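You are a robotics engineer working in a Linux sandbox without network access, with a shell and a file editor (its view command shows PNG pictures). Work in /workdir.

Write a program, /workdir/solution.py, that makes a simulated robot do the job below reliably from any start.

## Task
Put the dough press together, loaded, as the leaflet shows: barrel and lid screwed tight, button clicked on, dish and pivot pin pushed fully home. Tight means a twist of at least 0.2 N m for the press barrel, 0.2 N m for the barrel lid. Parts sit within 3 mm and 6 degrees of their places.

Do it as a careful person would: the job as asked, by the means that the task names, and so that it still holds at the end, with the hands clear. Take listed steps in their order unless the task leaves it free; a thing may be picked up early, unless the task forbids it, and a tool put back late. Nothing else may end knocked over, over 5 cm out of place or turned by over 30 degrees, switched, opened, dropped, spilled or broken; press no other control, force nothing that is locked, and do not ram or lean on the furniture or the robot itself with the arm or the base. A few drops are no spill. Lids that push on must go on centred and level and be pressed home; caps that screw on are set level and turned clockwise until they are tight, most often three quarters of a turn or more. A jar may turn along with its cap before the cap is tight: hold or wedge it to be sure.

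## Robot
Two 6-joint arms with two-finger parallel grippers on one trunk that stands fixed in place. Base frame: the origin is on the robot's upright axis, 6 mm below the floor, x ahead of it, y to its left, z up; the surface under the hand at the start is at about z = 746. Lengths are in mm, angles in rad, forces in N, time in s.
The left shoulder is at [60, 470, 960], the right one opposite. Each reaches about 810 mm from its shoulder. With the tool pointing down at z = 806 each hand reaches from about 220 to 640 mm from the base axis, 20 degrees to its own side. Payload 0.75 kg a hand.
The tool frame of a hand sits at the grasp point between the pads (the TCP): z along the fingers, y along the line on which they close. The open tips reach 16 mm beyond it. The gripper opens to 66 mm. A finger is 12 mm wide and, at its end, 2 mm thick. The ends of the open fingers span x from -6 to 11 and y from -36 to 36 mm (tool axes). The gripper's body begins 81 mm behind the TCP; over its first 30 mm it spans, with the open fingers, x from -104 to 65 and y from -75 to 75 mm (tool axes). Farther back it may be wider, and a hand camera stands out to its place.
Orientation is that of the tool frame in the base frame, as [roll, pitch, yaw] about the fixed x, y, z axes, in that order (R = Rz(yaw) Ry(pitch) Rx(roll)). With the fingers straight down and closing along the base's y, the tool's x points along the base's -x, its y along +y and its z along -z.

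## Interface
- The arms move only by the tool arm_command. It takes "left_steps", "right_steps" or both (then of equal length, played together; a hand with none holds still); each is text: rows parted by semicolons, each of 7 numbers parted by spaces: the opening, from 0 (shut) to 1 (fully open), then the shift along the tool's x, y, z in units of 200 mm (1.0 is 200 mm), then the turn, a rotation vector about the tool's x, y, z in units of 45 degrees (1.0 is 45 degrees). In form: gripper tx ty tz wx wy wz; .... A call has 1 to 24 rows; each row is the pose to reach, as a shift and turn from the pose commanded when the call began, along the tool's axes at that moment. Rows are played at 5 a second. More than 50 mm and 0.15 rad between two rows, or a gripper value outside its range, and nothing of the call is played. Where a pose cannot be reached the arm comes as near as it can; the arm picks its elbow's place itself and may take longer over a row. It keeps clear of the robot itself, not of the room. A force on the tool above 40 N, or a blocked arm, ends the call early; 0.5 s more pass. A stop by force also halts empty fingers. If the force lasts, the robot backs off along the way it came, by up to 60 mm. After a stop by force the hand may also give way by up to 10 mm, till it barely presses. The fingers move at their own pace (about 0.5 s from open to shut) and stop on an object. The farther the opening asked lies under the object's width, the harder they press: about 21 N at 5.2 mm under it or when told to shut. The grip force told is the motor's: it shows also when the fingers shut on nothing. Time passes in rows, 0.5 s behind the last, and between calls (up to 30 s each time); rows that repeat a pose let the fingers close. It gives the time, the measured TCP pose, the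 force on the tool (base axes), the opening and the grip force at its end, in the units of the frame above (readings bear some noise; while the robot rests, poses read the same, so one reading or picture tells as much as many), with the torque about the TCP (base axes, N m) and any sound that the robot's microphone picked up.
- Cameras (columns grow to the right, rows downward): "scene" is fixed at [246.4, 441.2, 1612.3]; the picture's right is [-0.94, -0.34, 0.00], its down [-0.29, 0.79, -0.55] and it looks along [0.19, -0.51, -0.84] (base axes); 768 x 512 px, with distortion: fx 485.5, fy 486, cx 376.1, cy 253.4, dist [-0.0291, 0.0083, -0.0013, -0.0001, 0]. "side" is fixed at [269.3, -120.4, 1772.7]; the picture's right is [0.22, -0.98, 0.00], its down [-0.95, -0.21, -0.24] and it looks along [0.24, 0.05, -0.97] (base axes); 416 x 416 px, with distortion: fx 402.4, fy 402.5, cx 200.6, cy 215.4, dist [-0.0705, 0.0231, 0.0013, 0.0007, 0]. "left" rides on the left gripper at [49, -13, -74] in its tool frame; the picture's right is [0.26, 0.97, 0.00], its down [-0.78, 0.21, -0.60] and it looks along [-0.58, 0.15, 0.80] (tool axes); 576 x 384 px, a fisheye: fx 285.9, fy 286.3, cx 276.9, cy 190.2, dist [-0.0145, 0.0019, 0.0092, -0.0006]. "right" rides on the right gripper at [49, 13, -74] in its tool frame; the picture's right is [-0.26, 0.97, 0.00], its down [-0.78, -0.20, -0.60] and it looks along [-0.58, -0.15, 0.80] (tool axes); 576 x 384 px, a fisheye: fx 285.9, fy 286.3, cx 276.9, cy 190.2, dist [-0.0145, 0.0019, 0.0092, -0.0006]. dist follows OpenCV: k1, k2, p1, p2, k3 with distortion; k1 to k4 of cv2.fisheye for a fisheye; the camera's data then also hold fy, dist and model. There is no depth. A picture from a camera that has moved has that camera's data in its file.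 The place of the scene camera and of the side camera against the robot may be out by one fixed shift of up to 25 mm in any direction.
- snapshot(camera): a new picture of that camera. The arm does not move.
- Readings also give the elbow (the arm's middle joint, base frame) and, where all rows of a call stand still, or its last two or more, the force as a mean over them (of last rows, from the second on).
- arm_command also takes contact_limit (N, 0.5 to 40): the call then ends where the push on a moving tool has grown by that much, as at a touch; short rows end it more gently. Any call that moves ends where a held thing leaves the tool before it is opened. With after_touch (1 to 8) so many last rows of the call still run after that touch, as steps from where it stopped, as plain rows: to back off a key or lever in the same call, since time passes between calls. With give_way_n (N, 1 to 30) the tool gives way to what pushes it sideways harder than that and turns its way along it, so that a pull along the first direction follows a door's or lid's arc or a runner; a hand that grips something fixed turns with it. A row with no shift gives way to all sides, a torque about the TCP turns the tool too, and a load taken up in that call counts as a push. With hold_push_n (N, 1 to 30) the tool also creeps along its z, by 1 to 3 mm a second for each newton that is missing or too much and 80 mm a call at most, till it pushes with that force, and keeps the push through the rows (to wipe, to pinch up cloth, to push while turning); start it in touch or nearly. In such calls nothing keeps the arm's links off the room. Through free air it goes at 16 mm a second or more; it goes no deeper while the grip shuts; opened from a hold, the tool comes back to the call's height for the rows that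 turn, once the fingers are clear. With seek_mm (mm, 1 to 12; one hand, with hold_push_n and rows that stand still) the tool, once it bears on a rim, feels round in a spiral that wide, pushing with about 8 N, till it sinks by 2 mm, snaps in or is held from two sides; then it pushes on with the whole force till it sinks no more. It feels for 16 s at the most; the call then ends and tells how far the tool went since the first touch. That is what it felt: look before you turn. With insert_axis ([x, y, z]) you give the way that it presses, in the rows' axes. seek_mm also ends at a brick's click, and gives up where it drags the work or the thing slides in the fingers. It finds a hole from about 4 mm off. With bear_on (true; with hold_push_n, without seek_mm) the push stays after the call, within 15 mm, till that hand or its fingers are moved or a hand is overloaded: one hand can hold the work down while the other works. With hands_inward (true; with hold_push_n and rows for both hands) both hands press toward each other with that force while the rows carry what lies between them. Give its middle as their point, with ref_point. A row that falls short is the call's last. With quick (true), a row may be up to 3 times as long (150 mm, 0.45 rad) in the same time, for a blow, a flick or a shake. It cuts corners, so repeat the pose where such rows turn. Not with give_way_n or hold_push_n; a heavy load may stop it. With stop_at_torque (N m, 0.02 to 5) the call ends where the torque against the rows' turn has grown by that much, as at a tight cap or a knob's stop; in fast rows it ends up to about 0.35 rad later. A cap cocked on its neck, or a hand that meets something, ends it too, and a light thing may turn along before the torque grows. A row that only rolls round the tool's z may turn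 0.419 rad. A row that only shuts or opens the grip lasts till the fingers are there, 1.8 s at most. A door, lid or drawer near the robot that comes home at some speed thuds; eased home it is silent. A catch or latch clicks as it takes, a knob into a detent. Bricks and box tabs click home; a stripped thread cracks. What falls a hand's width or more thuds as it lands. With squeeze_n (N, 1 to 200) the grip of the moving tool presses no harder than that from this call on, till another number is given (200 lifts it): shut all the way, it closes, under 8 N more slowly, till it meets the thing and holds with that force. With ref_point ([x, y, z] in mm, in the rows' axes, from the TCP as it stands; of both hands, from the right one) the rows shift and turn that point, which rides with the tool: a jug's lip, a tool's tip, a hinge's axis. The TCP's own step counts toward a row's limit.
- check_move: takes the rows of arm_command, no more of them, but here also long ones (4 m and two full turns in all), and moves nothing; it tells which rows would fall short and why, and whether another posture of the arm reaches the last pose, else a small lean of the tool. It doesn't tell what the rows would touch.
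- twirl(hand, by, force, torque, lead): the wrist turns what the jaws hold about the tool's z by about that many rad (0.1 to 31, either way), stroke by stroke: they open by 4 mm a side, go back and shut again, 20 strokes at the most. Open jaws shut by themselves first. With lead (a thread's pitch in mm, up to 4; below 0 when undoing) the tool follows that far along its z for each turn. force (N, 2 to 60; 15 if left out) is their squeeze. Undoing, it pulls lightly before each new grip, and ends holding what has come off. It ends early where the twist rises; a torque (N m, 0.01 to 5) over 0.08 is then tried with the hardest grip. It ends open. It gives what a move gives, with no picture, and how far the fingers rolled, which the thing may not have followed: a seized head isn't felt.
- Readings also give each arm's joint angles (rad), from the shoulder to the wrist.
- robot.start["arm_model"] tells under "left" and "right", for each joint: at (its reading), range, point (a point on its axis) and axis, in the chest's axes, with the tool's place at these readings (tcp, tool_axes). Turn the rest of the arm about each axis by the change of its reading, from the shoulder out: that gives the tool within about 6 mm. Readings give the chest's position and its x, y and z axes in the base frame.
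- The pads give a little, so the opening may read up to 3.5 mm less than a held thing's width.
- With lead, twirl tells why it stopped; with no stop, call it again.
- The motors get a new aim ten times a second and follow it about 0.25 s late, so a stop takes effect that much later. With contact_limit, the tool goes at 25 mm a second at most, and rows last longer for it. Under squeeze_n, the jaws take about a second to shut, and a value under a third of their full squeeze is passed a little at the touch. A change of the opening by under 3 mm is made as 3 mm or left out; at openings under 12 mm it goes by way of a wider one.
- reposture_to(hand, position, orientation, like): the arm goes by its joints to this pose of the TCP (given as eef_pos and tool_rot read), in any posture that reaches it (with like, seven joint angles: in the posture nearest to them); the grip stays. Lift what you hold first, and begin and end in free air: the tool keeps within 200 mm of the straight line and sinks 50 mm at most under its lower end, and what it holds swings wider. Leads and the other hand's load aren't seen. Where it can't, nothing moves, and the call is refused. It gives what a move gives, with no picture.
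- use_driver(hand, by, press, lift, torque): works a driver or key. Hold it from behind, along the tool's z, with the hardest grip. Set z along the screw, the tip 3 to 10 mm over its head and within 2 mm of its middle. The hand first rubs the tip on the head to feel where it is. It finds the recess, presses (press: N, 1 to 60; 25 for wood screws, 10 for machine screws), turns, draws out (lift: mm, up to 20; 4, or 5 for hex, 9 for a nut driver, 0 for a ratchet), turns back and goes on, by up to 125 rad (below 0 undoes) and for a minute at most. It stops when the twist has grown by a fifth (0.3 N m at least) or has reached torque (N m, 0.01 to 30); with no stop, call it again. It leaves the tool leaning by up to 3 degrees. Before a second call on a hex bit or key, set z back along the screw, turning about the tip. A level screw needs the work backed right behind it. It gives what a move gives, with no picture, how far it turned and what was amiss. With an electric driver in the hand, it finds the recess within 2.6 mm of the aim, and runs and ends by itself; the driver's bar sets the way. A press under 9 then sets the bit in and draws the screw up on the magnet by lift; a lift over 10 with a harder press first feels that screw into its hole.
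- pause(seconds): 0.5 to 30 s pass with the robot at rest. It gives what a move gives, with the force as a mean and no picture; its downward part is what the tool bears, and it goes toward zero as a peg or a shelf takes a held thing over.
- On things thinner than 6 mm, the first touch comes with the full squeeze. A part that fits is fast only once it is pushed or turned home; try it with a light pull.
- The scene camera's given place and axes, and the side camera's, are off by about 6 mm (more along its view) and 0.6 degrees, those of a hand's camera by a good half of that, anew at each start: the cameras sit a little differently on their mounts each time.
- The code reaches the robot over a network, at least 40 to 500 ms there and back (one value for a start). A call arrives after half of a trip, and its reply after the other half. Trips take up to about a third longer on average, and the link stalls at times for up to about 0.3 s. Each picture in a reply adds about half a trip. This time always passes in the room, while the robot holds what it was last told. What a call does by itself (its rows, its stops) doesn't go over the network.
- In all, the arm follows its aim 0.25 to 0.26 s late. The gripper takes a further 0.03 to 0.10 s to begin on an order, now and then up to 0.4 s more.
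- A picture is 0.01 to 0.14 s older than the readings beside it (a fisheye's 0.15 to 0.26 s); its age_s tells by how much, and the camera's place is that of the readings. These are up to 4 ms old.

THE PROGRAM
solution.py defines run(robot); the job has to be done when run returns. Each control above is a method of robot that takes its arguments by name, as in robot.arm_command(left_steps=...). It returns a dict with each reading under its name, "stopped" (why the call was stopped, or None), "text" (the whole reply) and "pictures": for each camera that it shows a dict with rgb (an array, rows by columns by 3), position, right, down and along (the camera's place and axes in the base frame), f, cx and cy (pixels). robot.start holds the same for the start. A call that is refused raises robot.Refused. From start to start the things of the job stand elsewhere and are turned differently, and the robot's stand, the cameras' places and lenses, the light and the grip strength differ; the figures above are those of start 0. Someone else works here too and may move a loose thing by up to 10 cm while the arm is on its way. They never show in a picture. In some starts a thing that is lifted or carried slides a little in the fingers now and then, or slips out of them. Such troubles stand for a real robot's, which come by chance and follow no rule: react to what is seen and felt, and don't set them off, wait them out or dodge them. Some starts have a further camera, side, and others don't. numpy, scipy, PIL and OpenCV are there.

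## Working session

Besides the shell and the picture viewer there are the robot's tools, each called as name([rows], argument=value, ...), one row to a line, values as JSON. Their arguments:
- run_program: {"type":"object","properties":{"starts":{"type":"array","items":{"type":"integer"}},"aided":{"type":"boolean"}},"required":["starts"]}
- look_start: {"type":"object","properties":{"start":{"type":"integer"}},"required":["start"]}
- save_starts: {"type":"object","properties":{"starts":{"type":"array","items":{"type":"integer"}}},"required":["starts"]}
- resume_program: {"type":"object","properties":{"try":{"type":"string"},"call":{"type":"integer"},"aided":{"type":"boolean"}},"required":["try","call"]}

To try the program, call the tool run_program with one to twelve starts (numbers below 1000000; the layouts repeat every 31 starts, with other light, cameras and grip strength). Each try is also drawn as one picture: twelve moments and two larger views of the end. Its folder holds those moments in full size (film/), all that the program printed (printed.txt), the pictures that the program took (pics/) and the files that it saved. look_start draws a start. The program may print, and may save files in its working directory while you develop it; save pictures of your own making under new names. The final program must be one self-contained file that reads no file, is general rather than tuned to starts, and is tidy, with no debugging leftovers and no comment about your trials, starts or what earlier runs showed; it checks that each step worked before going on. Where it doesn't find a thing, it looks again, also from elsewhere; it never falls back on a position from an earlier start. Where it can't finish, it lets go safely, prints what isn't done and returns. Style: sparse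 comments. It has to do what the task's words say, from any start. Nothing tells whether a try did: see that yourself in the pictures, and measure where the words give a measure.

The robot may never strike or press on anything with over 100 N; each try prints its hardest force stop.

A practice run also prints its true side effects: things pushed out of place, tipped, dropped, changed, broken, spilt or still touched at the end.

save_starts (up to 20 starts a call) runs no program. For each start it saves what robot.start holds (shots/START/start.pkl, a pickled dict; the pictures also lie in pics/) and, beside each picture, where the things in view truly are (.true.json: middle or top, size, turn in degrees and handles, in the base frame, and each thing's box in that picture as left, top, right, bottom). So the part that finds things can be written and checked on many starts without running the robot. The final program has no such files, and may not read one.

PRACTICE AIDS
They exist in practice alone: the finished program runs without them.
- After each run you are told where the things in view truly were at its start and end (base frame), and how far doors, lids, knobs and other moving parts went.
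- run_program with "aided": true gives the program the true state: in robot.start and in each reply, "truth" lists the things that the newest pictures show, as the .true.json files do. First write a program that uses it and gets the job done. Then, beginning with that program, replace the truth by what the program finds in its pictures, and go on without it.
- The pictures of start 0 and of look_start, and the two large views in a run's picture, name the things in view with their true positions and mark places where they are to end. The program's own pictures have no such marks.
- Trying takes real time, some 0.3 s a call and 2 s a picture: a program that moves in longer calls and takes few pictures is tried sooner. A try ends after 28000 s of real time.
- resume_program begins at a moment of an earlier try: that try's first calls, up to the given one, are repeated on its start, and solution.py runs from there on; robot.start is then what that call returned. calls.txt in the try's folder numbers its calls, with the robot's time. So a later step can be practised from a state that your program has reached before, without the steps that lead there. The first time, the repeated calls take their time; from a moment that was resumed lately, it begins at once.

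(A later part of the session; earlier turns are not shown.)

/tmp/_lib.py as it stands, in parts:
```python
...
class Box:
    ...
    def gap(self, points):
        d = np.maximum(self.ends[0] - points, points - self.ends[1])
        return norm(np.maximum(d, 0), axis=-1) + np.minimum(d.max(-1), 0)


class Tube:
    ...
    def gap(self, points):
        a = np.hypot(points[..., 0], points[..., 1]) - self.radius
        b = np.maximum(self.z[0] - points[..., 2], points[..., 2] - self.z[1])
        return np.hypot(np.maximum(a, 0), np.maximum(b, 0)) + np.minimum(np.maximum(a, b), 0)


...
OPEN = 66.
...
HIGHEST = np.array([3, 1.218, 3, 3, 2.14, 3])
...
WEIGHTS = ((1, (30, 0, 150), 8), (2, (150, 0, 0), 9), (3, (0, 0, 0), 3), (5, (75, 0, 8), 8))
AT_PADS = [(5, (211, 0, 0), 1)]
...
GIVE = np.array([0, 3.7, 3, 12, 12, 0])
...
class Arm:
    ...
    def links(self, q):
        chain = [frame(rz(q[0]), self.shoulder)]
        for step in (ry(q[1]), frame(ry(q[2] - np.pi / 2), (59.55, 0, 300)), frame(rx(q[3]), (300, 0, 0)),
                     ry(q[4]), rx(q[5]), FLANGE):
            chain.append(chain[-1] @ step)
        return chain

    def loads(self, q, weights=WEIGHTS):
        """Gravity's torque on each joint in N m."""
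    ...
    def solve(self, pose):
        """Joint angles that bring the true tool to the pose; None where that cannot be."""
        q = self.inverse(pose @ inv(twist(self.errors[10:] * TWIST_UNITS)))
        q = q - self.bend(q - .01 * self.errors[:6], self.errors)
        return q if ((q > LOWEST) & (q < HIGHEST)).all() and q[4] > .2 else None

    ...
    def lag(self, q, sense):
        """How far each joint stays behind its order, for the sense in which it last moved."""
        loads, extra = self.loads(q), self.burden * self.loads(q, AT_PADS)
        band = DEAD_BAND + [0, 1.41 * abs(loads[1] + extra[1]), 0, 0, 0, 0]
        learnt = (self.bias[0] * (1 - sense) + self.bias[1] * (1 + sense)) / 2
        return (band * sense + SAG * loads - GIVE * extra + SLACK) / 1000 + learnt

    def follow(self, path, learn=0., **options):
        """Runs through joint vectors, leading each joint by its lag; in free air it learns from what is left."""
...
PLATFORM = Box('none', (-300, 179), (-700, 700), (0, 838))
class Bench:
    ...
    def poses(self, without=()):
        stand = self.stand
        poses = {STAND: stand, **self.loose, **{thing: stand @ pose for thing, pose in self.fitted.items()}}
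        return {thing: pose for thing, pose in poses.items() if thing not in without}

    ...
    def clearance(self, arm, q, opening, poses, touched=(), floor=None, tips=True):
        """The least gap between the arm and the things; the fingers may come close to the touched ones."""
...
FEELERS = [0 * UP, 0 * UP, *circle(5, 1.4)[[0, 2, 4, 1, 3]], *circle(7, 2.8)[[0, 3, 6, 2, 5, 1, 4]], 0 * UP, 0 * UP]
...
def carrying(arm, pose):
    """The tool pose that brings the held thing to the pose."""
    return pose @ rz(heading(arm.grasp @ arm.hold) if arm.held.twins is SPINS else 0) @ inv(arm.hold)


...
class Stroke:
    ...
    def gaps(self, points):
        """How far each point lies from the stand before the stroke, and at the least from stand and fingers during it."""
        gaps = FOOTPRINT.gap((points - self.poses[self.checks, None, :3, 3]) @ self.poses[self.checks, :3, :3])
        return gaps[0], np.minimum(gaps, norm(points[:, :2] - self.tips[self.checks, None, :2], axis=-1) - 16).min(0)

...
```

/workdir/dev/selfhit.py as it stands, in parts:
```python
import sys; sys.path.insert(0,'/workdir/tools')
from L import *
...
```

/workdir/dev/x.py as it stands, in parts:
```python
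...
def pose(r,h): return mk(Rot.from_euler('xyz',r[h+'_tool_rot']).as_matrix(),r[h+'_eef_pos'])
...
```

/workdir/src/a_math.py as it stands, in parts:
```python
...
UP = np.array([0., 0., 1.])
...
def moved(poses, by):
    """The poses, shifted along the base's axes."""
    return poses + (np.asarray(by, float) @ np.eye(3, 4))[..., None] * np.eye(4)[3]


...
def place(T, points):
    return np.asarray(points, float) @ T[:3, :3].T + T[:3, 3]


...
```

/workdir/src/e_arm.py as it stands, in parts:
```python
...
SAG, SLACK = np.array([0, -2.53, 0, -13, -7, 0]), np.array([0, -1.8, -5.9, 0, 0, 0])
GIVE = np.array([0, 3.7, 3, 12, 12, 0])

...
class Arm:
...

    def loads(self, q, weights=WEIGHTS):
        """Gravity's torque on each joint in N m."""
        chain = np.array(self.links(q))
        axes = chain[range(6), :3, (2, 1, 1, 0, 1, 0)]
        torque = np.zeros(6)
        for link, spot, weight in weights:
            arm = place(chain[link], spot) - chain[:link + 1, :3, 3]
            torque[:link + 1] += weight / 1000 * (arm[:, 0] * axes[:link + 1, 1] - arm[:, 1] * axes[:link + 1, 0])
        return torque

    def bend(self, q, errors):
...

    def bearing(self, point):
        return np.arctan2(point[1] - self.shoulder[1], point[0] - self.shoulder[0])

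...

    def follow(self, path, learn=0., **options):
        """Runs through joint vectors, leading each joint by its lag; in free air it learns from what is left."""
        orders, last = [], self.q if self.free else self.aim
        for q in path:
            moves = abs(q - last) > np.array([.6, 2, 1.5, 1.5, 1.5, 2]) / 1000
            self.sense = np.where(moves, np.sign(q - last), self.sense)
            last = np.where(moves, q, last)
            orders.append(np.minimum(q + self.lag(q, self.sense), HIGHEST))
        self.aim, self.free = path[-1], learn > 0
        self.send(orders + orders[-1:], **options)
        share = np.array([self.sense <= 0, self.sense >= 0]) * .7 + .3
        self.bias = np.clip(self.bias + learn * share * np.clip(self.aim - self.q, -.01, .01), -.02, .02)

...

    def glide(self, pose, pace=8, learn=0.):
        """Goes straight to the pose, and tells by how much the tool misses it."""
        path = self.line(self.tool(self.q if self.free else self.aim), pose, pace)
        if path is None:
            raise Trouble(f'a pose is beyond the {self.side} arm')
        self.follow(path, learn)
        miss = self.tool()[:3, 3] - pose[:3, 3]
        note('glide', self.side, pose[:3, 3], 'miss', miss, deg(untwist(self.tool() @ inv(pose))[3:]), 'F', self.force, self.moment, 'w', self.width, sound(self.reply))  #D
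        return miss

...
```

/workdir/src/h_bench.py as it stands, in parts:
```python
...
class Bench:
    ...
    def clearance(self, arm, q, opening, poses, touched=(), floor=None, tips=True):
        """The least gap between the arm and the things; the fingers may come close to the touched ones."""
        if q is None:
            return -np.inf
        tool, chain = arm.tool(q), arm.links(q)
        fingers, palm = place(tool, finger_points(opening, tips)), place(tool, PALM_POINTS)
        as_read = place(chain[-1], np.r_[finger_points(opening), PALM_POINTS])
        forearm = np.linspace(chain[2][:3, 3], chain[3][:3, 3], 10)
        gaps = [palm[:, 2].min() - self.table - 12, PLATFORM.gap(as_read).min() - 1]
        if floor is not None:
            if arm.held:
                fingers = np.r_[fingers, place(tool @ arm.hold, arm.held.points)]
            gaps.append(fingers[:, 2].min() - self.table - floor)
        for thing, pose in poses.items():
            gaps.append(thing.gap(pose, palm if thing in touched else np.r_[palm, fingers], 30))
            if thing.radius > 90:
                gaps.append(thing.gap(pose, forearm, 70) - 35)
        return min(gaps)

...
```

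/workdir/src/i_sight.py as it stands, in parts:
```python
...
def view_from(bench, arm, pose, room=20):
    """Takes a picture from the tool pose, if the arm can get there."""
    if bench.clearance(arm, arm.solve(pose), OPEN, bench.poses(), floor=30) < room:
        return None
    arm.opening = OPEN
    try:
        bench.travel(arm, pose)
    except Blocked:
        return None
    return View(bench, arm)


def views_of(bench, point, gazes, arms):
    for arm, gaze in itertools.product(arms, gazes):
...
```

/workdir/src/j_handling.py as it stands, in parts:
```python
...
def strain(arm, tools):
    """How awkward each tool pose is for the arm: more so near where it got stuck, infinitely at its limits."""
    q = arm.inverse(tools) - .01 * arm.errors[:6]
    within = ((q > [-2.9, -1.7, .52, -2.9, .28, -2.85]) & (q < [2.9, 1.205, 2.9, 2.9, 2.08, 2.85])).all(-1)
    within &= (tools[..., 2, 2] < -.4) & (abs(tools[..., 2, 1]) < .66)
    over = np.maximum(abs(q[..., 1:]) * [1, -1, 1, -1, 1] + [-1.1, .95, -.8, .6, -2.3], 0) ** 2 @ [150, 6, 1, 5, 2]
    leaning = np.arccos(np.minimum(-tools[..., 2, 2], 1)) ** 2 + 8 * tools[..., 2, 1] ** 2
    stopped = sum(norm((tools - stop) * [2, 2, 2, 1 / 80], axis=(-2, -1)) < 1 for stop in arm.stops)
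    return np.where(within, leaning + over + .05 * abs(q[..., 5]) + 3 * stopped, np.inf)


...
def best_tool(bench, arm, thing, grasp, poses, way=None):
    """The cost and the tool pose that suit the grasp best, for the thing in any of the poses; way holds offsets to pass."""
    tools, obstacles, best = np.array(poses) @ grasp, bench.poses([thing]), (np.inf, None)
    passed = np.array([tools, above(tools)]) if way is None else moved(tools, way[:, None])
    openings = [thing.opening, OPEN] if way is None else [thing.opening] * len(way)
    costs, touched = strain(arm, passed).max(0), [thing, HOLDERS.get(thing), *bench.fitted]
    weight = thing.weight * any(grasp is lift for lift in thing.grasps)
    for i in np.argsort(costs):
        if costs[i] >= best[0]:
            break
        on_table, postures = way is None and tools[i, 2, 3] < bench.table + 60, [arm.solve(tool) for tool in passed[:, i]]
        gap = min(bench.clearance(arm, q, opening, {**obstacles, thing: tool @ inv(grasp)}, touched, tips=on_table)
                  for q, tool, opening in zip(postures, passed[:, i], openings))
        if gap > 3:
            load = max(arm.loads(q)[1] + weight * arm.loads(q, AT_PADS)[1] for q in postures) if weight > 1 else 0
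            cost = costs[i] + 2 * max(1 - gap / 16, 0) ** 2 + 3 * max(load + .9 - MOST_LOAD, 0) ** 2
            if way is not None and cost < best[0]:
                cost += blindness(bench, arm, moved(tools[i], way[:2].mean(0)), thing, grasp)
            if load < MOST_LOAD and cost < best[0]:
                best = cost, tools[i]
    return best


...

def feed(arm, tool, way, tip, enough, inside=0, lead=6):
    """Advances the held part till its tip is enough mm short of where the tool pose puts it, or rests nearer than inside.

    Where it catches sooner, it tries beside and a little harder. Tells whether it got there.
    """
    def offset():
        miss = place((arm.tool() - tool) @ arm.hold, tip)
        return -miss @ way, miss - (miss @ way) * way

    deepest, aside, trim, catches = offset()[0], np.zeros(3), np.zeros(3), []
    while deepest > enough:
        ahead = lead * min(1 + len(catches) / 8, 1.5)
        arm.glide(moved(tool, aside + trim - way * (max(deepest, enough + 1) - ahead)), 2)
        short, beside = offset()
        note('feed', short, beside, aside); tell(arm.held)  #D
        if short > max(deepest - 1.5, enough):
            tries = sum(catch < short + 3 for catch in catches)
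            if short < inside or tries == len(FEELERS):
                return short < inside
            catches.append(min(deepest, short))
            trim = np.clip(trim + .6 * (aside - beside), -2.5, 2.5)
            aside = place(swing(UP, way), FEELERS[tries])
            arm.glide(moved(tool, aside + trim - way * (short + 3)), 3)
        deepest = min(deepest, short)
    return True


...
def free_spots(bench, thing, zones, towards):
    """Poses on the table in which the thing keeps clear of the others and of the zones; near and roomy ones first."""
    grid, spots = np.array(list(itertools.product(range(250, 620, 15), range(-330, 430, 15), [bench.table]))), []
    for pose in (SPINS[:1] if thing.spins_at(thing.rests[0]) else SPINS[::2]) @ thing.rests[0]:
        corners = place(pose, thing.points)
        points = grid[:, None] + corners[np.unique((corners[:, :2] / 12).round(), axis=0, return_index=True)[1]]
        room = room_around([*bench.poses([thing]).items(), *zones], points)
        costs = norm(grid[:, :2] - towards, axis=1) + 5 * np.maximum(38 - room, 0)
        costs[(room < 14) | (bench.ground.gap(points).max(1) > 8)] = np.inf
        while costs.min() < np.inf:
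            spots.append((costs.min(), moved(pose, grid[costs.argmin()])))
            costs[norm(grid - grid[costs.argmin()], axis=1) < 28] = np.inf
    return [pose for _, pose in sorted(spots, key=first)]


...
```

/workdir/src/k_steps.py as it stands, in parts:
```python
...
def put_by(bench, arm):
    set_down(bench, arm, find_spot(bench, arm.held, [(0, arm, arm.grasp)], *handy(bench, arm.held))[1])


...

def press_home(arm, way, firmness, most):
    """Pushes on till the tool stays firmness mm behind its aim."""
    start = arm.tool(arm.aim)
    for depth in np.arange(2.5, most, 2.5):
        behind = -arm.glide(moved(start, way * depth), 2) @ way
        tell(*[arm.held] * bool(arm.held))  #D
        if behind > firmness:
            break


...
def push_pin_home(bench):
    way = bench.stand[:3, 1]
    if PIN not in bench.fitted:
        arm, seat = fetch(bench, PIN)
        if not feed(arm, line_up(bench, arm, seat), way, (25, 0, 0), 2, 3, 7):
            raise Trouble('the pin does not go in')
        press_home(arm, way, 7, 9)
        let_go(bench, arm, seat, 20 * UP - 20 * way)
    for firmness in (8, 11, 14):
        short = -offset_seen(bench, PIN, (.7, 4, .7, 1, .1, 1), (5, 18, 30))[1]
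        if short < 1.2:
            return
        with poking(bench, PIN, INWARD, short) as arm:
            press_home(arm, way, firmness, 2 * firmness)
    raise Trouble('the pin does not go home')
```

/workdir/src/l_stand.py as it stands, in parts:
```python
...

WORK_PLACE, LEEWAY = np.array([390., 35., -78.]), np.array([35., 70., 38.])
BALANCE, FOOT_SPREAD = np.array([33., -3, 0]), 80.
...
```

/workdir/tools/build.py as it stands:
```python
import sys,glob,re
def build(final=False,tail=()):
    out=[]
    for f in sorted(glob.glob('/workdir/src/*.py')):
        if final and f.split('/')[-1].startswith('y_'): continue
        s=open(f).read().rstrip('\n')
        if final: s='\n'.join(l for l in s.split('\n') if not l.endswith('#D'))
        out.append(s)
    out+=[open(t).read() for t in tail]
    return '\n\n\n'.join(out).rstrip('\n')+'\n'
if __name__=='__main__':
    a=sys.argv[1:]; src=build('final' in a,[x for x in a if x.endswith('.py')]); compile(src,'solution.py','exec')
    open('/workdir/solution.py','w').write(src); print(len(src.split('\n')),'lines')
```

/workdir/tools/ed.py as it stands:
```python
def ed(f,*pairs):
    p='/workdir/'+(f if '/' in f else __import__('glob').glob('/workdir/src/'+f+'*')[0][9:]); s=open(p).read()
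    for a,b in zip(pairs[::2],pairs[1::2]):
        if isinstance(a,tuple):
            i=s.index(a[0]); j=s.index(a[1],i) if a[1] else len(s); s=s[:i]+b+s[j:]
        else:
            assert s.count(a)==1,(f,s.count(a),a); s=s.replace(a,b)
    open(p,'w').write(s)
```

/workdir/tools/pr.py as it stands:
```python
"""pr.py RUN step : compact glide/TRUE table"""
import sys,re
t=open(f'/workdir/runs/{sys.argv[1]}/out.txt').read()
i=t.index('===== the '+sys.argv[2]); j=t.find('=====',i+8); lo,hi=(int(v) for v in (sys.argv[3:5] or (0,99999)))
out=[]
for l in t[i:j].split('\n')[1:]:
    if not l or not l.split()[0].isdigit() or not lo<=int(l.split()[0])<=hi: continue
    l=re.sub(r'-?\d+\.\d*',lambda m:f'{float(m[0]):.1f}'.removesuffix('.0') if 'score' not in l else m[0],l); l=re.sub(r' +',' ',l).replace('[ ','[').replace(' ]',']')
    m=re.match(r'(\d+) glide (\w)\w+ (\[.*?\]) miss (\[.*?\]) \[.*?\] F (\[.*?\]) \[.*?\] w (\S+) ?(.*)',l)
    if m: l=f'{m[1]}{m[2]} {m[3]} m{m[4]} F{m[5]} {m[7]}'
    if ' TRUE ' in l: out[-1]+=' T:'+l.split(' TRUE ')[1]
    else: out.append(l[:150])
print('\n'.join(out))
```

```bash
cd /workdir && python3 - <<'EOF'
import sys; sys.path.insert(0,'/workdir/tools')
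from ed import ed
ed('e_arm','GIVE = np.array([0, 3.7, 3, 12, 12, 0])','GIVE = np.array([5.7, 3.7, 3, 12, 12, 0])',
'''    def loads(self, q, weights=WEIGHTS):
        """Gravity's torque on each joint in N m."""
        chain = np.array(self.links(q))
        axes = chain[range(6), :3, (2, 1, 1, 0, 1, 0)]
        torque = np.zeros(6)
        for link, spot, weight in weights:
            arm = place(chain[link], spot) - chain[:link + 1, :3, 3]
            torque[:link + 1] += weight / 1000 * (arm[:, 0] * axes[:link + 1, 1] - arm[:, 1] * axes[:link + 1, 0])
        return torque
''','''    def loads(self, q, weights=WEIGHTS, pull=-UP):
        """The torque of the weights on each joint in N m."""
        chain, (x, y, z), torque = np.array(self.links(q)), pull, np.zeros(6)
        across = chain[range(6), :3, (2, 1, 1, 0, 1, 0)] @ np.array([(0, z, -y), (-z, 0, x), (y, -x, 0)])
        for link, spot, weight in weights:
            torque[:link + 1] += weight / 1000 * ((place(chain[link], spot) - chain[:link + 1, :3, 3]) * across[:link + 1]).sum(1)
        return torque
''',
'''    def follow(self, path, learn=0., **options):
        """Runs through joint vectors, leading each joint by its lag; in free air it learns from what is left."""''',
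'''    def follow(self, path, learn=0., push=0 * UP, **options):
        """Runs through joint vectors, leading each joint by its lag and for a push in N; in free air it learns from what is left."""''',
'q + self.lag(q, self.sense), HIGHEST))','q + self.lag(q, self.sense) + GIVE * self.loads(q, AT_PADS, push) / 1000, HIGHEST))',
'def glide(self, pose, pace=8, learn=0.):','def glide(self, pose, pace=8, learn=0., push=0 * UP):',
'self.follow(path, learn)','self.follow(path, learn, push)',
'''    def bearing(self''','''    def stuck_at(self, tools):
        """How often the arm was stopped near each tool pose."""
        return sum(norm((tools - stop) * [2, 2, 2, 1 / 80], axis=(-2, -1)) < 1 for stop in self.stops)

    def bearing(self''')
ed('j_handling','''    stopped = sum(norm((tools - stop) * [2, 2, 2, 1 / 80], axis=(-2, -1)) < 1 for stop in arm.stops)
''','','3 * stopped,','3 * arm.stuck_at(tools),',
'any(grasp is lift for lift in thing.grasps)','all(grasp is not drag for drag in thing.drags)',
'inside=0, lead=6):','inside=0, lead=6, push=0):',
'''        ahead = lead * min(1 + len(catches) / 8, 1.5)
        arm.glide(moved(tool, aside + trim - way * (max(deepest, enough + 1) - ahead)), 2)
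''','''        harder = min(1 + len(catches) / 8, 1.5)
        arm.glide(moved(tool, aside + trim - way * (max(deepest, enough + 1) - lead * harder)), 2, push=way * push * harder ** 2)
''','tries == len(FEELERS):','tries >= len(FEELERS) or len(catches) > 25:',
'(room < 14) | (bench.ground','(room < 14) | (PLATFORM.gap(points).min(1) < 12) | (bench.ground')
ed('h_bench','''        gaps = [palm[:, 2].min() - self.table - 12, PLATFORM.gap(as_read).min() - 1]
''','''        gaps = [palm[:, 2].min() - self.table - 12, PLATFORM.gap(as_read).min() - 1, norm((as_read - arm.shoulder)[:, :2], axis=1).min() - 55]
''','''                fingers = np.r_[fingers, place(tool @ arm.hold, arm.held.points)]
''','''                fingers = np.r_[fingers, place(tool @ arm.hold, arm.held.points)]
                gaps.append(PLATFORM.gap(fingers).min())
''')
ed('i_sight','''    if bench.clearance(arm, arm.solve(pose), OPEN, bench.poses(), floor=30) < room:''','''    if arm.stuck_at(pose) or bench.clearance(arm, arm.solve(pose), OPEN, bench.poses(), floor=30) < room:''',
'''    except Blocked:
        return None
''','''    except Blocked:
        return None
    except Stopped:
        arm.stops.append(pose)
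        return None
''')
ed('k_steps','[(0, arm, arm.grasp)]','[(0, arm, carrying(arm, np.eye(4)))]',
'''def press_home(arm, way, firmness, most):''','''def press_home(arm, way, firmness, most, push=0):''',
'arm.glide(moved(start, way * depth), 2) @ way','arm.glide(moved(start, way * depth), 2, push=way * push) @ way',
'(25, 0, 0), 2, 3, 7):','(25, 0, 0), 2, 3, 4.5, 5):',
'press_home(arm, way, 7, 9)','press_home(arm, way, 7, 4, 10)',
'''    for firmness in (8, 11, 14):
        short''','''    for firmness in (4, 6, 8):
        short''','press_home(arm, way, firmness, 2 * firmness)','press_home(arm, way, firmness, 2 * firmness, 12)')
ed('l_stand','np.array([390., 35., -78.]), np.array([35., 70., 38.])','np.array([390., 35., -66.]), np.array([35., 70., 36.])')
EOF
grep -n "class Trouble" -A12 src/a_math.py; python3 dev/plan_all.py 9 && python3 tools/build.py dev/t_run.py; ls runs/045_start2[46] runs/045_start3[05] | grep lever
```

```text
24:class Trouble(Exception):
25-    """A step did not work out."""
26-
27-
28-class Blocked(Trouble):
29-    """There is no free way."""
30-
31-
32-class Stopped(Trouble):
33-    """The robot ended a move early."""
34-
35-
36-def first(option):
9 ok 6+13s sim 651 [368 -24 -98] S S . dis(l-0 0.1) die(l-22 0.3) <bar bar(l45 0.8) ~bar bar(l-135 0.8) dou(l-12 0.2) plu(l-12 0.2) lid(r-12 0.2) but(l-22 0.2) lev(r15 0.5) pin(r-12 0.3)
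2335 lines
cp_569_lay_lever_in.pkl
cp_545_lay_lever_in.pkl
cp_562_lay_lever_in.pkl
cp_946_lay_lever_in.pkl
```

resume_program(try="045_start26", call=545, aided=true)

```text
start 26: the program crashed; ended at 1015 s after 0 calls; force stops 0; side effects: none; picture: runs/046_start26/film.png
truly, at the start (base frame, mm): dough press stand middle [512.0, 53.0, 851.0], turned 156.0 degrees; catch dish middle [355.0, 345.0, 757.0], turned 25.0 degrees; noodle die middle [329.0, 93.0, 756.0], turned -178.0 degrees; dough roll middle [479.0, 257.0, 773.0], turned -93.0 degrees; plunger middle [320.0, -271.0, 777.0], turned 105.0 degrees; press lever middle [561.0, -183.0, 760.0], turned -109.0 degrees; pivot pin middle [443.0, -124.0, 762.0], turned -126.0 degrees; press barrel middle [286.0, 229.0, 777.0], turned 15.0 degrees; barrel lid middle [273.0, -185.0, 758.0], turned -110.0 degrees; thrust button middle [310.0, -18.0, 757.0], turned 130.0 degrees; pin cradle middle [440.0, -123.0, 756.0], turned -125.0 degrees; blue tiffin tin middle [525.0, -447.0, 769.0], turned -2.0 degrees; pink tray middle [323.0, -533.0, 763.0], turned -92.0 degrees; dough saucer middle [479.0, 257.0, 755.0], turned -93.0 degrees; tiffin lid middle [518.0, -607.0, 762.0], turned -92.0 degrees
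truly, at the end (base frame, mm): dough press stand middle [325.0, -30.0, 851.0], turned -119.0 degrees; catch dish middle [321.0, -3.0, 772.0], turned 61.0 degrees; noodle die middle [340.0, -12.0, 821.0], turned -59.0 degrees; plunger middle [340.0, -12.0, 896.0], turned 61.0 degrees; press lever middle [348.0, 2.0, 941.0], turned -119.0 degrees; pivot pin middle [443.0, -123.0, 762.0], turned -127.0 degrees; press barrel middle [340.0, -12.0, 849.0], turned 68.0 degrees; barrel lid middle [340.0, -12.0, 890.0], turned -164.0 degrees; thrust button middle [341.0, -12.0, 925.0], turned 101.0 degrees; pink tray middle [323.0, -533.0, 763.0], turned -92.0 degrees; blue tiffin tin middle [525.0, -447.0, 769.0], turned -2.0 degrees; tiffin lid middle [518.0, -607.0, 762.0], turned -92.0 degrees; pin cradle middle [440.0, -123.0, 756.0], turned -125.0 degrees; dough saucer middle [479.0, 257.0, 755.0], turned -93.0 degrees
Traceback (most recent call last):
  File "solution.py", line 2317, in run
    cp = min((pickle.load(open(f, 'rb')) for f in _g.glob('/workdir/runs/*/cp_*.pkl')), key=lambda c: 100 * abs(c['key'] - key).max() + abs(c['t'] - robot.start['t']))
  File "solution.py", line 2317, in <genexpr>
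    cp = min((pickle.load(open(f, 'rb')) for f in _g.glob('/workdir/runs/*/cp_*.pkl')), key=lambda c: 100 * abs(c['key'] - key).max() + abs(c['t'] - robot.start['t']))
              ~~~~~~~~~~~^^^^^^^^^^^^^^^
EOFError: Ran out of input
```

resume_program(try="045_start30", call=562, aided=true)

```text
start 30: the program crashed; ended at 994 s after 0 calls; force stops 0; side effects: none; picture: runs/047_start30/film.png
truly, at the start (base frame, mm): dough press stand middle [556.0, 106.0, 848.0], turned -158.0 degrees; catch dish middle [372.0, 16.0, 753.0], turned 47.0 degrees; noodle die middle [304.0, 224.0, 752.0], turned 149.0 degrees; dough roll middle [559.0, 272.0, 770.0], turned -103.0 degrees; plunger middle [334.0, -227.0, 773.0], turned -13.0 degrees; press lever middle [630.0, -173.0, 756.0], turned -107.0 degrees; pivot pin middle [513.0, -132.0, 759.0], turned -110.0 degrees; press barrel middle [353.0, 355.0, 773.0], turned -123.0 degrees; barrel lid middle [393.0, -124.0, 754.0], turned -74.0 degrees; thrust button middle [480.0, -207.0, 753.0], turned 161.0 degrees; pin cradle middle [510.0, -132.0, 753.0], turned -108.0 degrees; dough saucer middle [559.0, 272.0, 751.0], turned -103.0 degrees
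truly, at the end (base frame, mm): dough press stand middle [381.0, 30.0, 848.0], turned -108.0 degrees; catch dish middle [372.0, 55.0, 768.0], turned 72.0 degrees; noodle die middle [392.0, 49.0, 817.0], turned -92.0 degrees; dough roll middle [391.0, 52.0, 844.0], turned -156.0 degrees; plunger middle [392.0, 50.0, 892.0], turned 31.0 degrees; press lever middle [395.0, 65.0, 939.0], turned -107.0 degrees; pivot pin middle [513.0, -132.0, 759.0], turned -110.0 degrees; press barrel middle [392.0, 50.0, 845.0], turned 41.0 degrees; barrel lid middle [392.0, 50.0, 887.0], turned -136.0 degrees; thrust button middle [392.0, 50.0, 922.0], turned -142.0 degrees; pink tray middle [430.0, -531.0, 760.0], turned -87.0 degrees; blue tiffin tin middle [623.0, -426.0, 766.0], turned 3.0 degrees; tiffin lid middle [631.0, -586.0, 759.0], turned -87.0 degrees; dough saucer middle [559.0, 273.0, 751.0], turned -103.0 degrees; pin cradle middle [510.0, -132.0, 753.0], turned -108.0 degrees
Traceback (most recent call last):
  File "solution.py", line 2317, in run
    cp = min((pickle.load(open(f, 'rb')) for f in _g.glob('/workdir/runs/*/cp_*.pkl')), key=lambda c: 100 * abs(c['key'] - key).max() + abs(c['t'] - robot.start['t']))
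  File "solution.py", line 2317, in <genexpr>
    cp = min((pickle.load(open(f, 'rb')) for f in _g.glob('/workdir/runs/*/cp_*.pkl')), key=lambda c: 100 * abs(c['key'] - key).max() + abs(c['t'] - robot.start['t']))
              ~~~~~~~~~~~^^^^^^^^^^^^^^^
EOFError: Ran out of input
```

resume_program(try="045_start35", call=611, aided=true)

```text
start 35: the program crashed; ended at 1326 s after 0 calls; force stops 0; side effects: none; picture: runs/048_start35/film.png
truly, at the start (base frame, mm): dough press stand middle [474.0, 119.0, 835.0], turned -156.0 degrees; catch dish middle [423.0, 331.0, 740.0], turned 158.0 degrees; noodle die middle [318.0, 210.0, 739.0], turned 140.0 degrees; dough roll middle [557.0, 281.0, 757.0], turned -96.0 degrees; plunger middle [332.0, -106.0, 760.0], turned 17.0 degrees; press lever middle [610.0, -126.0, 743.0], turned -89.0 degrees; pivot pin middle [327.0, -196.0, 746.0], turned -101.0 degrees; press barrel middle [648.0, 35.0, 761.0], turned -93.0 degrees; barrel lid middle [464.0, -76.0, 741.0], turned 65.0 degrees; thrust button middle [377.0, -46.0, 740.0], turned 82.0 degrees; pin cradle middle [324.0, -197.0, 740.0], turned -100.0 degrees; dough saucer middle [557.0, 281.0, 738.0], turned -96.0 degrees
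truly, at the end (base frame, mm): dough press stand middle [395.0, 41.0, 835.0], turned -106.0 degrees; catch dish middle [385.0, 65.0, 755.0], turned 74.0 degrees; noodle die middle [407.0, 61.0, 804.0], turned -106.0 degrees; dough roll middle [405.0, 63.0, 831.0], turned -157.0 degrees; plunger middle [406.0, 61.0, 880.0], turned 0.0 degrees; press lever middle [610.0, -126.0, 743.0], turned -89.0 degrees; pivot pin middle [327.0, -196.0, 746.0], turned -101.0 degrees; press barrel middle [406.0, 61.0, 832.0], turned -36.0 degrees; barrel lid middle [406.0, 61.0, 874.0], turned 92.0 degrees; thrust button middle [406.0, 61.0, 908.0], turned -38.0 degrees; pink tray middle [340.0, -550.0, 747.0], turned -96.0 degrees; blue tiffin tin middle [547.0, -478.0, 753.0], turned -6.0 degrees; tiffin lid middle [529.0, -637.0, 746.0], turned -96.0 degrees; pin cradle middle [324.0, -197.0, 740.0], turned -100.0 degrees; dough saucer middle [557.0, 281.0, 738.0], turned -96.0 degrees; leaflet middle [814.0, -10.0, 864.0], turned -99.0 degrees
Traceback (most recent call last):
  File "solution.py", line 2317, in run
    cp = min((pickle.load(open(f, 'rb')) for f in _g.glob('/workdir/runs/*/cp_*.pkl')), key=lambda c: 100 * abs(c['key'] - key).max() + abs(c['t'] - robot.start['t']))
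  File "solution.py", line 2317, in <genexpr>
    cp = min((pickle.load(open(f, 'rb')) for f in _g.glob('/workdir/runs/*/cp_*.pkl')), key=lambda c: 100 * abs(c['key'] - key).max() + abs(c['t'] - robot.start['t']))
              ~~~~~~~~~~~^^^^^^^^^^^^^^^
EOFError: Ran out of input
```

```bash
cd /workdir; find runs -name 'cp_*.pkl' -size 0 -ls; df -h /workdir | tail -1; du -sh runs; python3 - <<'EOF'
import sys; sys.path.insert(0,'/workdir/tools')
from ed import ed
ed('dev/t_run.py',"for f in _g.glob('/workdir/runs/*/cp_*.pkl'))","for f in _g.glob('/workdir/runs/*/cp_*.pkl') if open(f, 'rb').read(1))")
EOF
python3 tools/build.py dev/t_run.py
```

```text
  5342881      0 -rw-r--r--   1 agent    agent           0 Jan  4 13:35 runs/041_start9/cp_96_place_stand.pkl
  5342955      0 -rw-r--r--   1 agent    agent           0 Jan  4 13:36 runs/041_start4/cp_111_place_stand.pkl
  5342939      0 -rw-r--r--   1 agent    agent           0 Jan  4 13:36 runs/041_start7/cp_111_place_stand.pkl
/dev/vda        252G  5.2G   76G   7% /
3.6G	runs
2335 lines
```

resume_program(try="045_start26", call=545, aided=true)

```text
start 26: the program ran to its end; ended at 1076 s after 41 calls; force stops 0; side effects: none; picture: runs/049_start26/film.png
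truly, at the start (base frame, mm): dough press stand middle [512.0, 53.0, 851.0], turned 156.0 degrees; catch dish middle [355.0, 345.0, 757.0], turned 25.0 degrees; noodle die middle [329.0, 93.0, 756.0], turned -178.0 degrees; dough roll middle [479.0, 257.0, 773.0], turned -93.0 degrees; plunger middle [320.0, -271.0, 777.0], turned 105.0 degrees; press lever middle [561.0, -183.0, 760.0], turned -109.0 degrees; pivot pin middle [443.0, -124.0, 762.0], turned -126.0 degrees; press barrel middle [286.0, 229.0, 777.0], turned 15.0 degrees; barrel lid middle [273.0, -185.0, 758.0], turned -110.0 degrees; thrust button middle [310.0, -18.0, 757.0], turned 130.0 degrees; pin cradle middle [440.0, -123.0, 756.0], turned -125.0 degrees; blue tiffin tin middle [525.0, -447.0, 769.0], turned -2.0 degrees; pink tray middle [323.0, -533.0, 763.0], turned -92.0 degrees; dough saucer middle [479.0, 257.0, 755.0], turned -93.0 degrees; tiffin lid middle [518.0, -607.0, 762.0], turned -92.0 degrees
truly, at the end (base frame, mm): dough press stand middle [330.0, -34.0, 851.0], turned -115.0 degrees; catch dish middle [324.0, -8.0, 772.0], turned 65.0 degrees; plunger middle [345.0, -16.0, 895.0], turned 64.0 degrees; press lever middle [353.0, -2.0, 940.0], turned -116.0 degrees; pivot pin middle [309.0, -78.0, 942.0], turned -119.0 degrees; press barrel middle [344.0, -16.0, 849.0], turned 72.0 degrees; barrel lid middle [344.0, -16.0, 890.0], turned -160.0 degrees; thrust button middle [345.0, -16.0, 924.0], turned 105.0 degrees; folded teal t-shirt middle [469.0, 552.0, 778.0]; pink tray middle [323.0, -533.0, 763.0], turned -92.0 degrees; folded grey t-shirt middle [463.0, 546.0, 758.0]; blue tiffin tin middle [525.0, -447.0, 769.0], turned -2.0 degrees; dough saucer middle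 [479.0, 257.0, 755.0], turned -93.0 degrees; tiffin lid middle [518.0, -607.0, 762.0], turned -92.0 degrees; pin cradle middle [441.0, -123.0, 756.0], turned -125.0 degrees
```

```bash
cd /workdir && N=60 python3 dev/pins.py '049_start26' all; python3 tools/sum.py 049_start26 x; python3 tools/pr.py 049_start26 pin 561 600 | grep -v ' fit \| feed' | cut -c1-170
```

```text
049_start26 right yaw -119 at [340. -13.] bearing of way -98 lever [-16.6  -0.4 193. ] 1
    -42/0/0/0 -36/7/4/0 -36/12/8/0 -35/-3/-3/0 -32/13/8/0 -30/12/9/0 -27/13/8/0 -24/13/8/0 -21/12/8/0 -19/13/8/0 -17/13/8/0 -15/12/8/0 -11/13/7/0 -9/12/7/0 -6/12/7/0 -5/11/5/10 -5/0/1/10
049_start26 pin[-0.5 -1.0 0.1] pin@584 
  =dish [1.5 -21.4 24]y-180t0 [15 32] barrel [0.3 0.1 101]y-173t0 [63 139] plunger [-0.2 1 147]y179t0 [119 176] lid [0.3 0.1 142]y-45t0 [133 152] button [-0.2 1 176]y-140t0 [168 184] lever [-16.2 2.3 192]y-1t1 [177 208] pin [71.3 -5.4 194]y-4t88 [181 207]
561 held pin score 0.74 0.46 n 57 moved [-0.01 0. -0.] [0. 0. 0.]
562r [259.9 -47.3 952] m[0 -0.3 0.7] F[3.3 10.9 0.4] 
563r [261.6 -48.2 952] m[-0.4 0 1.1] F[-2.8 -4.5 0]  T:pin [71.5 -41.9 194] yaw 0 tilt 89 [181 206]
564r [265.4 -50 952] m[0.7 -0 -0.5] F[-8.2 -6 0] 
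565r [269.9 -52.5 952] m[-3.3 1.8 -1.1] F[-1.9 12.2 -0.3] 
566r [263.9 -49.3 952.8] m[2.5 -1.1 -0.9] F[-3.3 -12.2 -1.5] 
567r [271 -53.2 952.8] m[-2.1 0.8 -1.2] F[-1.3 14.9 1.1] 
568r [273.4 -54.5 952.8] m[-1.9 0.9 -0.8] F[-0.8 16.3 -0.2] 
569r [276 -55.9 952.8] m[-2 1 -0.9] F[-0.5 15.8 -0.3] 
570r [278.4 -57.3 952.8] m[-2 1 -0.9] F[-0.8 14.5 0.1] 
571r [280.8 -58.6 952.8] m[-1.8 1 -0.9] F[-0.9 15.6 0] 
572r [283.4 -60 952.8] m[-2.1 1.1 -1.1] F[-0.9 14.3 0.4] 
573r [285.8 -61.3 952.8] m[-2.6 1.4 -0.9] F[-0.4 14.8 1.1] 
574r [287.6 -62.3 952.8] m[-2.1 1.2 -0.8] F[-1.2 14 -0.2] 
575r [289.9 -63.6 952.8] m[-2.1 1.1 -0.8] F[-0.7 14.2 1.3] 
576r [292.2 -64.8 952.8] m[-2 1.1 -0.6] F[-1.4 12.7 -0.5] 
577r [294.6 -66.2 952.8] m[-1.6 1.2 -0.6] F[0.1 14.2 1.3] 
578r [296.8 -67.4 952.8] m[4 -3 -0.3] F[-1 10.4 0.4]  T:pin [71.3 -5.4 194] yaw -4 tilt 88 [181 207]
580 grip right 37.5 37 0.1 
581r [283.1 -60.8 972.5] m[0.4 -0.3 -0.8] F[-0.4 -1.8 -4.9]  T:pin [71.3 -5.4 194] yaw -4 tilt 88 [181 207]
582 travel right [287.4 -101.4 1052.6] q [1 0.2 1.4 0 1.5 0] vias 0 miss [0.4 -0.2 0.4] w 66 
583 SEEN pin [-0.6 -1.1 0.1] [0.2 0 -1] 0.9 T:pin [71.3 -5.4 194] yaw -4 tilt 88 [181 207] T:stand [344 -15.7 748] -115 tilt 0
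584 CHECKPOINT push_pin_home 1072.5 cpu 2.5
585 travel right [380 -440 977.6] q [0.1 -0.2 2.1 0 1.1 0.1] vias 0 miss [-0.6 -0.3 0.7] w 66 
586 FINAL T:stand [344 -15.7 748] -115 tilt 0 T:dish [1.5 -21.4 24] yaw -180 tilt 0 [15 32] T:barrel [0.3 0.1 101] yaw -173 tilt 0 [63 139] T:plunger [-0.2 1 147] yaw 179
```

resume_program(try="045_start30", call=562, aided=true)

```text
start 30: the program ran to its end; ended at 1070 s after 52 calls; force stops 0; side effects: none; picture: runs/050_start30/film.png
truly, at the start (base frame, mm): dough press stand middle [556.0, 106.0, 848.0], turned -158.0 degrees; catch dish middle [372.0, 16.0, 753.0], turned 47.0 degrees; noodle die middle [304.0, 224.0, 752.0], turned 149.0 degrees; dough roll middle [559.0, 272.0, 770.0], turned -103.0 degrees; plunger middle [334.0, -227.0, 773.0], turned -13.0 degrees; press lever middle [630.0, -173.0, 756.0], turned -107.0 degrees; pivot pin middle [513.0, -132.0, 759.0], turned -110.0 degrees; press barrel middle [353.0, 355.0, 773.0], turned -123.0 degrees; barrel lid middle [393.0, -124.0, 754.0], turned -74.0 degrees; thrust button middle [480.0, -207.0, 753.0], turned 161.0 degrees; pin cradle middle [510.0, -132.0, 753.0], turned -108.0 degrees; dough saucer middle [559.0, 272.0, 751.0], turned -103.0 degrees
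truly, at the end (base frame, mm): dough press stand middle [388.0, 22.0, 848.0], turned -101.0 degrees; catch dish middle [376.0, 46.0, 768.0], turned 79.0 degrees; press lever middle [401.0, 58.0, 937.0], turned -101.0 degrees; pivot pin middle [378.0, -26.0, 938.0], turned -102.0 degrees; press barrel middle [397.0, 43.0, 845.0], turned 48.0 degrees; barrel lid middle [397.0, 43.0, 887.0], turned -130.0 degrees; thrust button middle [398.0, 44.0, 921.0], turned -136.0 degrees; pink tray middle [430.0, -531.0, 760.0], turned -87.0 degrees; folded teal t-shirt middle [471.0, 563.0, 774.0]; folded grey t-shirt middle [466.0, 556.0, 754.0]; dough saucer middle [559.0, 273.0, 751.0], turned -103.0 degrees; blue tiffin tin middle [623.0, -426.0, 766.0], turned 3.0 degrees; tiffin lid middle [631.0, -586.0, 759.0], turned -87.0 degrees; pin cradle middle [510.0, -131.0, 753.0], turned -108.0 degrees
```

resume_program(try="045_start35", call=611, aided=true)

```text
start 35: the program ran to its end; ended at 1588 s after 138 calls; force stops 0; side effects: none; picture: runs/051_start35/film.png
truly, at the start (base frame, mm): dough press stand middle [474.0, 119.0, 835.0], turned -156.0 degrees; catch dish middle [423.0, 331.0, 740.0], turned 158.0 degrees; noodle die middle [318.0, 210.0, 739.0], turned 140.0 degrees; dough roll middle [557.0, 281.0, 757.0], turned -96.0 degrees; plunger middle [332.0, -106.0, 760.0], turned 17.0 degrees; press lever middle [610.0, -126.0, 743.0], turned -89.0 degrees; pivot pin middle [327.0, -196.0, 746.0], turned -101.0 degrees; press barrel middle [648.0, 35.0, 761.0], turned -93.0 degrees; barrel lid middle [464.0, -76.0, 741.0], turned 65.0 degrees; thrust button middle [377.0, -46.0, 740.0], turned 82.0 degrees; pin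 cradle middle [324.0, -197.0, 740.0], turned -100.0 degrees; dough saucer middle [557.0, 281.0, 738.0], turned -96.0 degrees
truly, at the end (base frame, mm): dough press stand middle [402.0, 36.0, 835.0], turned -102.0 degrees; catch dish middle [390.0, 60.0, 755.0], turned 78.0 degrees; plunger middle [411.0, 58.0, 878.0], turned 4.0 degrees; press lever middle [415.0, 72.0, 923.0], turned -102.0 degrees; pivot pin middle [392.0, -12.0, 925.0], turned -105.0 degrees; press barrel middle [411.0, 57.0, 832.0], turned -31.0 degrees; barrel lid middle [411.0, 57.0, 874.0], turned 96.0 degrees; thrust button middle [411.0, 58.0, 907.0], turned -34.0 degrees; pink tray middle [340.0, -550.0, 747.0], turned -96.0 degrees; blue tiffin tin middle [547.0, -478.0, 753.0], turned -6.0 degrees; folded teal t-shirt middle [560.0, 522.0, 761.0]; folded grey t-shirt middle [554.0, 517.0, 741.0]; dough saucer middle [557.0, 281.0, 738.0], turned -96.0 degrees; tiffin lid middle [529.0, -637.0, 746.0], turned -96.0 degrees; pin cradle middle [324.0, -197.0, 740.0], turned -100.0 degrees
```

```bash
cd /workdir && N=60 python3 dev/pins.py '05[01]_*' all; python3 tools/sum.py '05[01]_*' x; grep -n "pivot pin" -B1 -A12 shots/0/pics/000_scene.true.json | head -40; ls runs/051_start35 runs/051_start35/film; cat runs/051_start35/printed.txt | head
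```

```text
050_start30 right yaw -108 at [393.  50.] bearing of way -82 lever [-15.1  -2.5 194. ] 0
    -42/1/2/0 -36/9/2/0 -33/12/7/0 -32/13/7/0 -32/-3/-3/0 -28/13/7/0 -23/13/10/0 -21/15/9/0 -18/15/9/0 -16/16/10/0 -18/-2/-4/0 -16/17/10/3 -12/14/7/6 -7/16/10/6 -7/-1/2/6
051_start35 right yaw -106 at [406.  61.] bearing of way -85 lever [-14.9   2.  191. ] 1
    -42/-1/0/0 -41/-0/0/0 -36/9/3/0 -34/13/9/0 -34/-3/-3/0 -30/14/9/0 -26/13/9/0 -22/14/8/0 -18/14/8/0 -15/15/10/0 -12/13/10/0 -6/13/9/0 -4/15/11/0 -5/14/11/11 -5/-1/0/11
050_start30 pin[-0.1 -2.1 -0.1] pin[-0.3 -0.0 -0.1] pin@612 
  =dish [1.2 -21.4 23]y-180t0 [15 32] barrel [0.2 -0.2 100]y149t0 [62 138] plunger [-1 0.6 146]y137t0 [118 175] lid [0.2 -0.2 142]y-29t0 [132 151] button [-1 0.6 176]y-35t0 [168 185] lever [-15.3 0.9 192]y0t0 [178 207] pin [71.5 -5.7 193]y-1t88 [180 206]
051_start35 <lev ~lev 
  !646 'stopped in row 6 (left hand): the held thing left the tool') lay_lever_in>fetch_lever>fetch>pick>glide>follow>send
   lev[-0.1 -0.1 -1.9] lev@712 pin[-0.9 -0.7 -0.1] pin@747 
  =dish [1.5 -21.7 23]y-180t0 [15 32] barrel [0.1 -0.6 100]y71t0 [62 138] plunger [-0.9 -0.8 146]y106t0 [118 175] lid [0.1 -0.6 142]y-162t0 [132 151] button [-0.9 -0.8 175]y68t0 [167 184] lever [-15.4 0.2 191]y0t1 [176 207] pin [71.5 -4.8 193]y-3t90 [181 205]
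1:{"time_s": 0.0, "things": [{"name": "dough press stand", "centre": [558.0, -52.0, 849.0], "size": [165.0, 140.0, 206.0], "yaw": -101.0, "tilt": 0, "foot_top_z": [746.0, 952.0], "box": [269, 162, 367, 296]}, {"name": "catch dish", "centre": [458.0, 271.0, 755.0], "size": [56.0, 115.0, 17.0], "yaw": -40.0, "tilt": 0, "foot_top_z": [746.0, 763.0], "box": [260, 384, 333, 444]}, {"name": "noodle die", "centre": [495.0, 123.0, 753.0], "size": [49.0, 49.0, 14.0], "yaw": 66.0, "tilt": 0, "foot_top_z": [746.0, 761.0], "box": [300, 320, 326, 346]}, {"name": "dough roll", "centre": [599.0, 165.0, 771.0], "size": [44.0, 43.0, 40.0], "yaw": -88.0, "tilt": 0, "foot_top_z": [751.0, 791.0], "box": [238, 316, 265, 346]}, {"name": "plunger", "centre": [412.0, -390.0, 775.0], "size": [49.0, 49.0, 57.0], "yaw": 133.0, "tilt": 0, "foot_top_z": [746.0, 803.0], "box": [424, 143, 440, 160]}, {"name": "press lever", "centre": [608.0, -269.0, 757.0], "size": [191.0, 28.0, 28.0], "yaw": -75.0, "tilt": 2, "foot_top_z": [740.0, 775.0], "box": [334, 142, 344, 203]}, {"name": "pivot pin", "centre": [511.0, -209.0, 760.0], "size": [20.0, 20.0, 51.0], "yaw": -115.0, "tilt": 90, "foot_top_z": [749.0, 772.0], "box": [358, 194, 377, 211]}, {"name": "press barrel", "centre": [376.0, -3.0, 775.0], "size": [58.0, 58.0, 76.0], "yaw": 116.0, "tilt": 90, "foot_top_z": [746.0, 804.0], "box": [377, 268, 411, 316]}, {"name": "barrel lid", "centre": [410.0, -108.0, 756.0], "size": [58.0, 58.0, 19.0], "yaw": 169.0, "tilt": 0, "foot_top_z": [746.0, 765.0], "box": [380, 237, 407, 263]}, {"name": "thrust button", "centre": [627.0, 77.0, 754.0], "size": [29.0, 29.0, 16.0], "yaw": 144.0, "tilt": 0, "foot_top_z": [746.0, 763.0], "box": [254, 284, 269, 300]}, {"name": "pin cradle", "centre": [508.0, -209.0, 754.0], "size":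 [50.0, 60.0, 16.0], "yaw": -114.0, "tilt": 0, "foot_top_z": [746.0, 762.0], "box": [351, 189, 385, 219]}, {"name": "dough saucer", "centre": [599.0, 165.0, 753.0], "size": [90.0, 90.0, 13.0], "yaw": -88.0, "tilt": 0, "foot_top_z": [746.0, 759.0], "box": [229, 313, 277, 357]}]}
runs/051_start35:
calls.txt
cp_712_lay_lever_in.pkl
cp_747_push_pin_home.pkl
film
film.png
log.pkl
out.txt
pics
printed.txt
solution.py

runs/051_start35/film:
00_1325s.png
01_1325s.png
02_1395s.png
03_1395s.png
04_1470s.png
05_1470s.png
06_1549s.png
07_1549s.png
08_1588s.png
09_1588s.png
10_1588s.png
11_1588s.png
```

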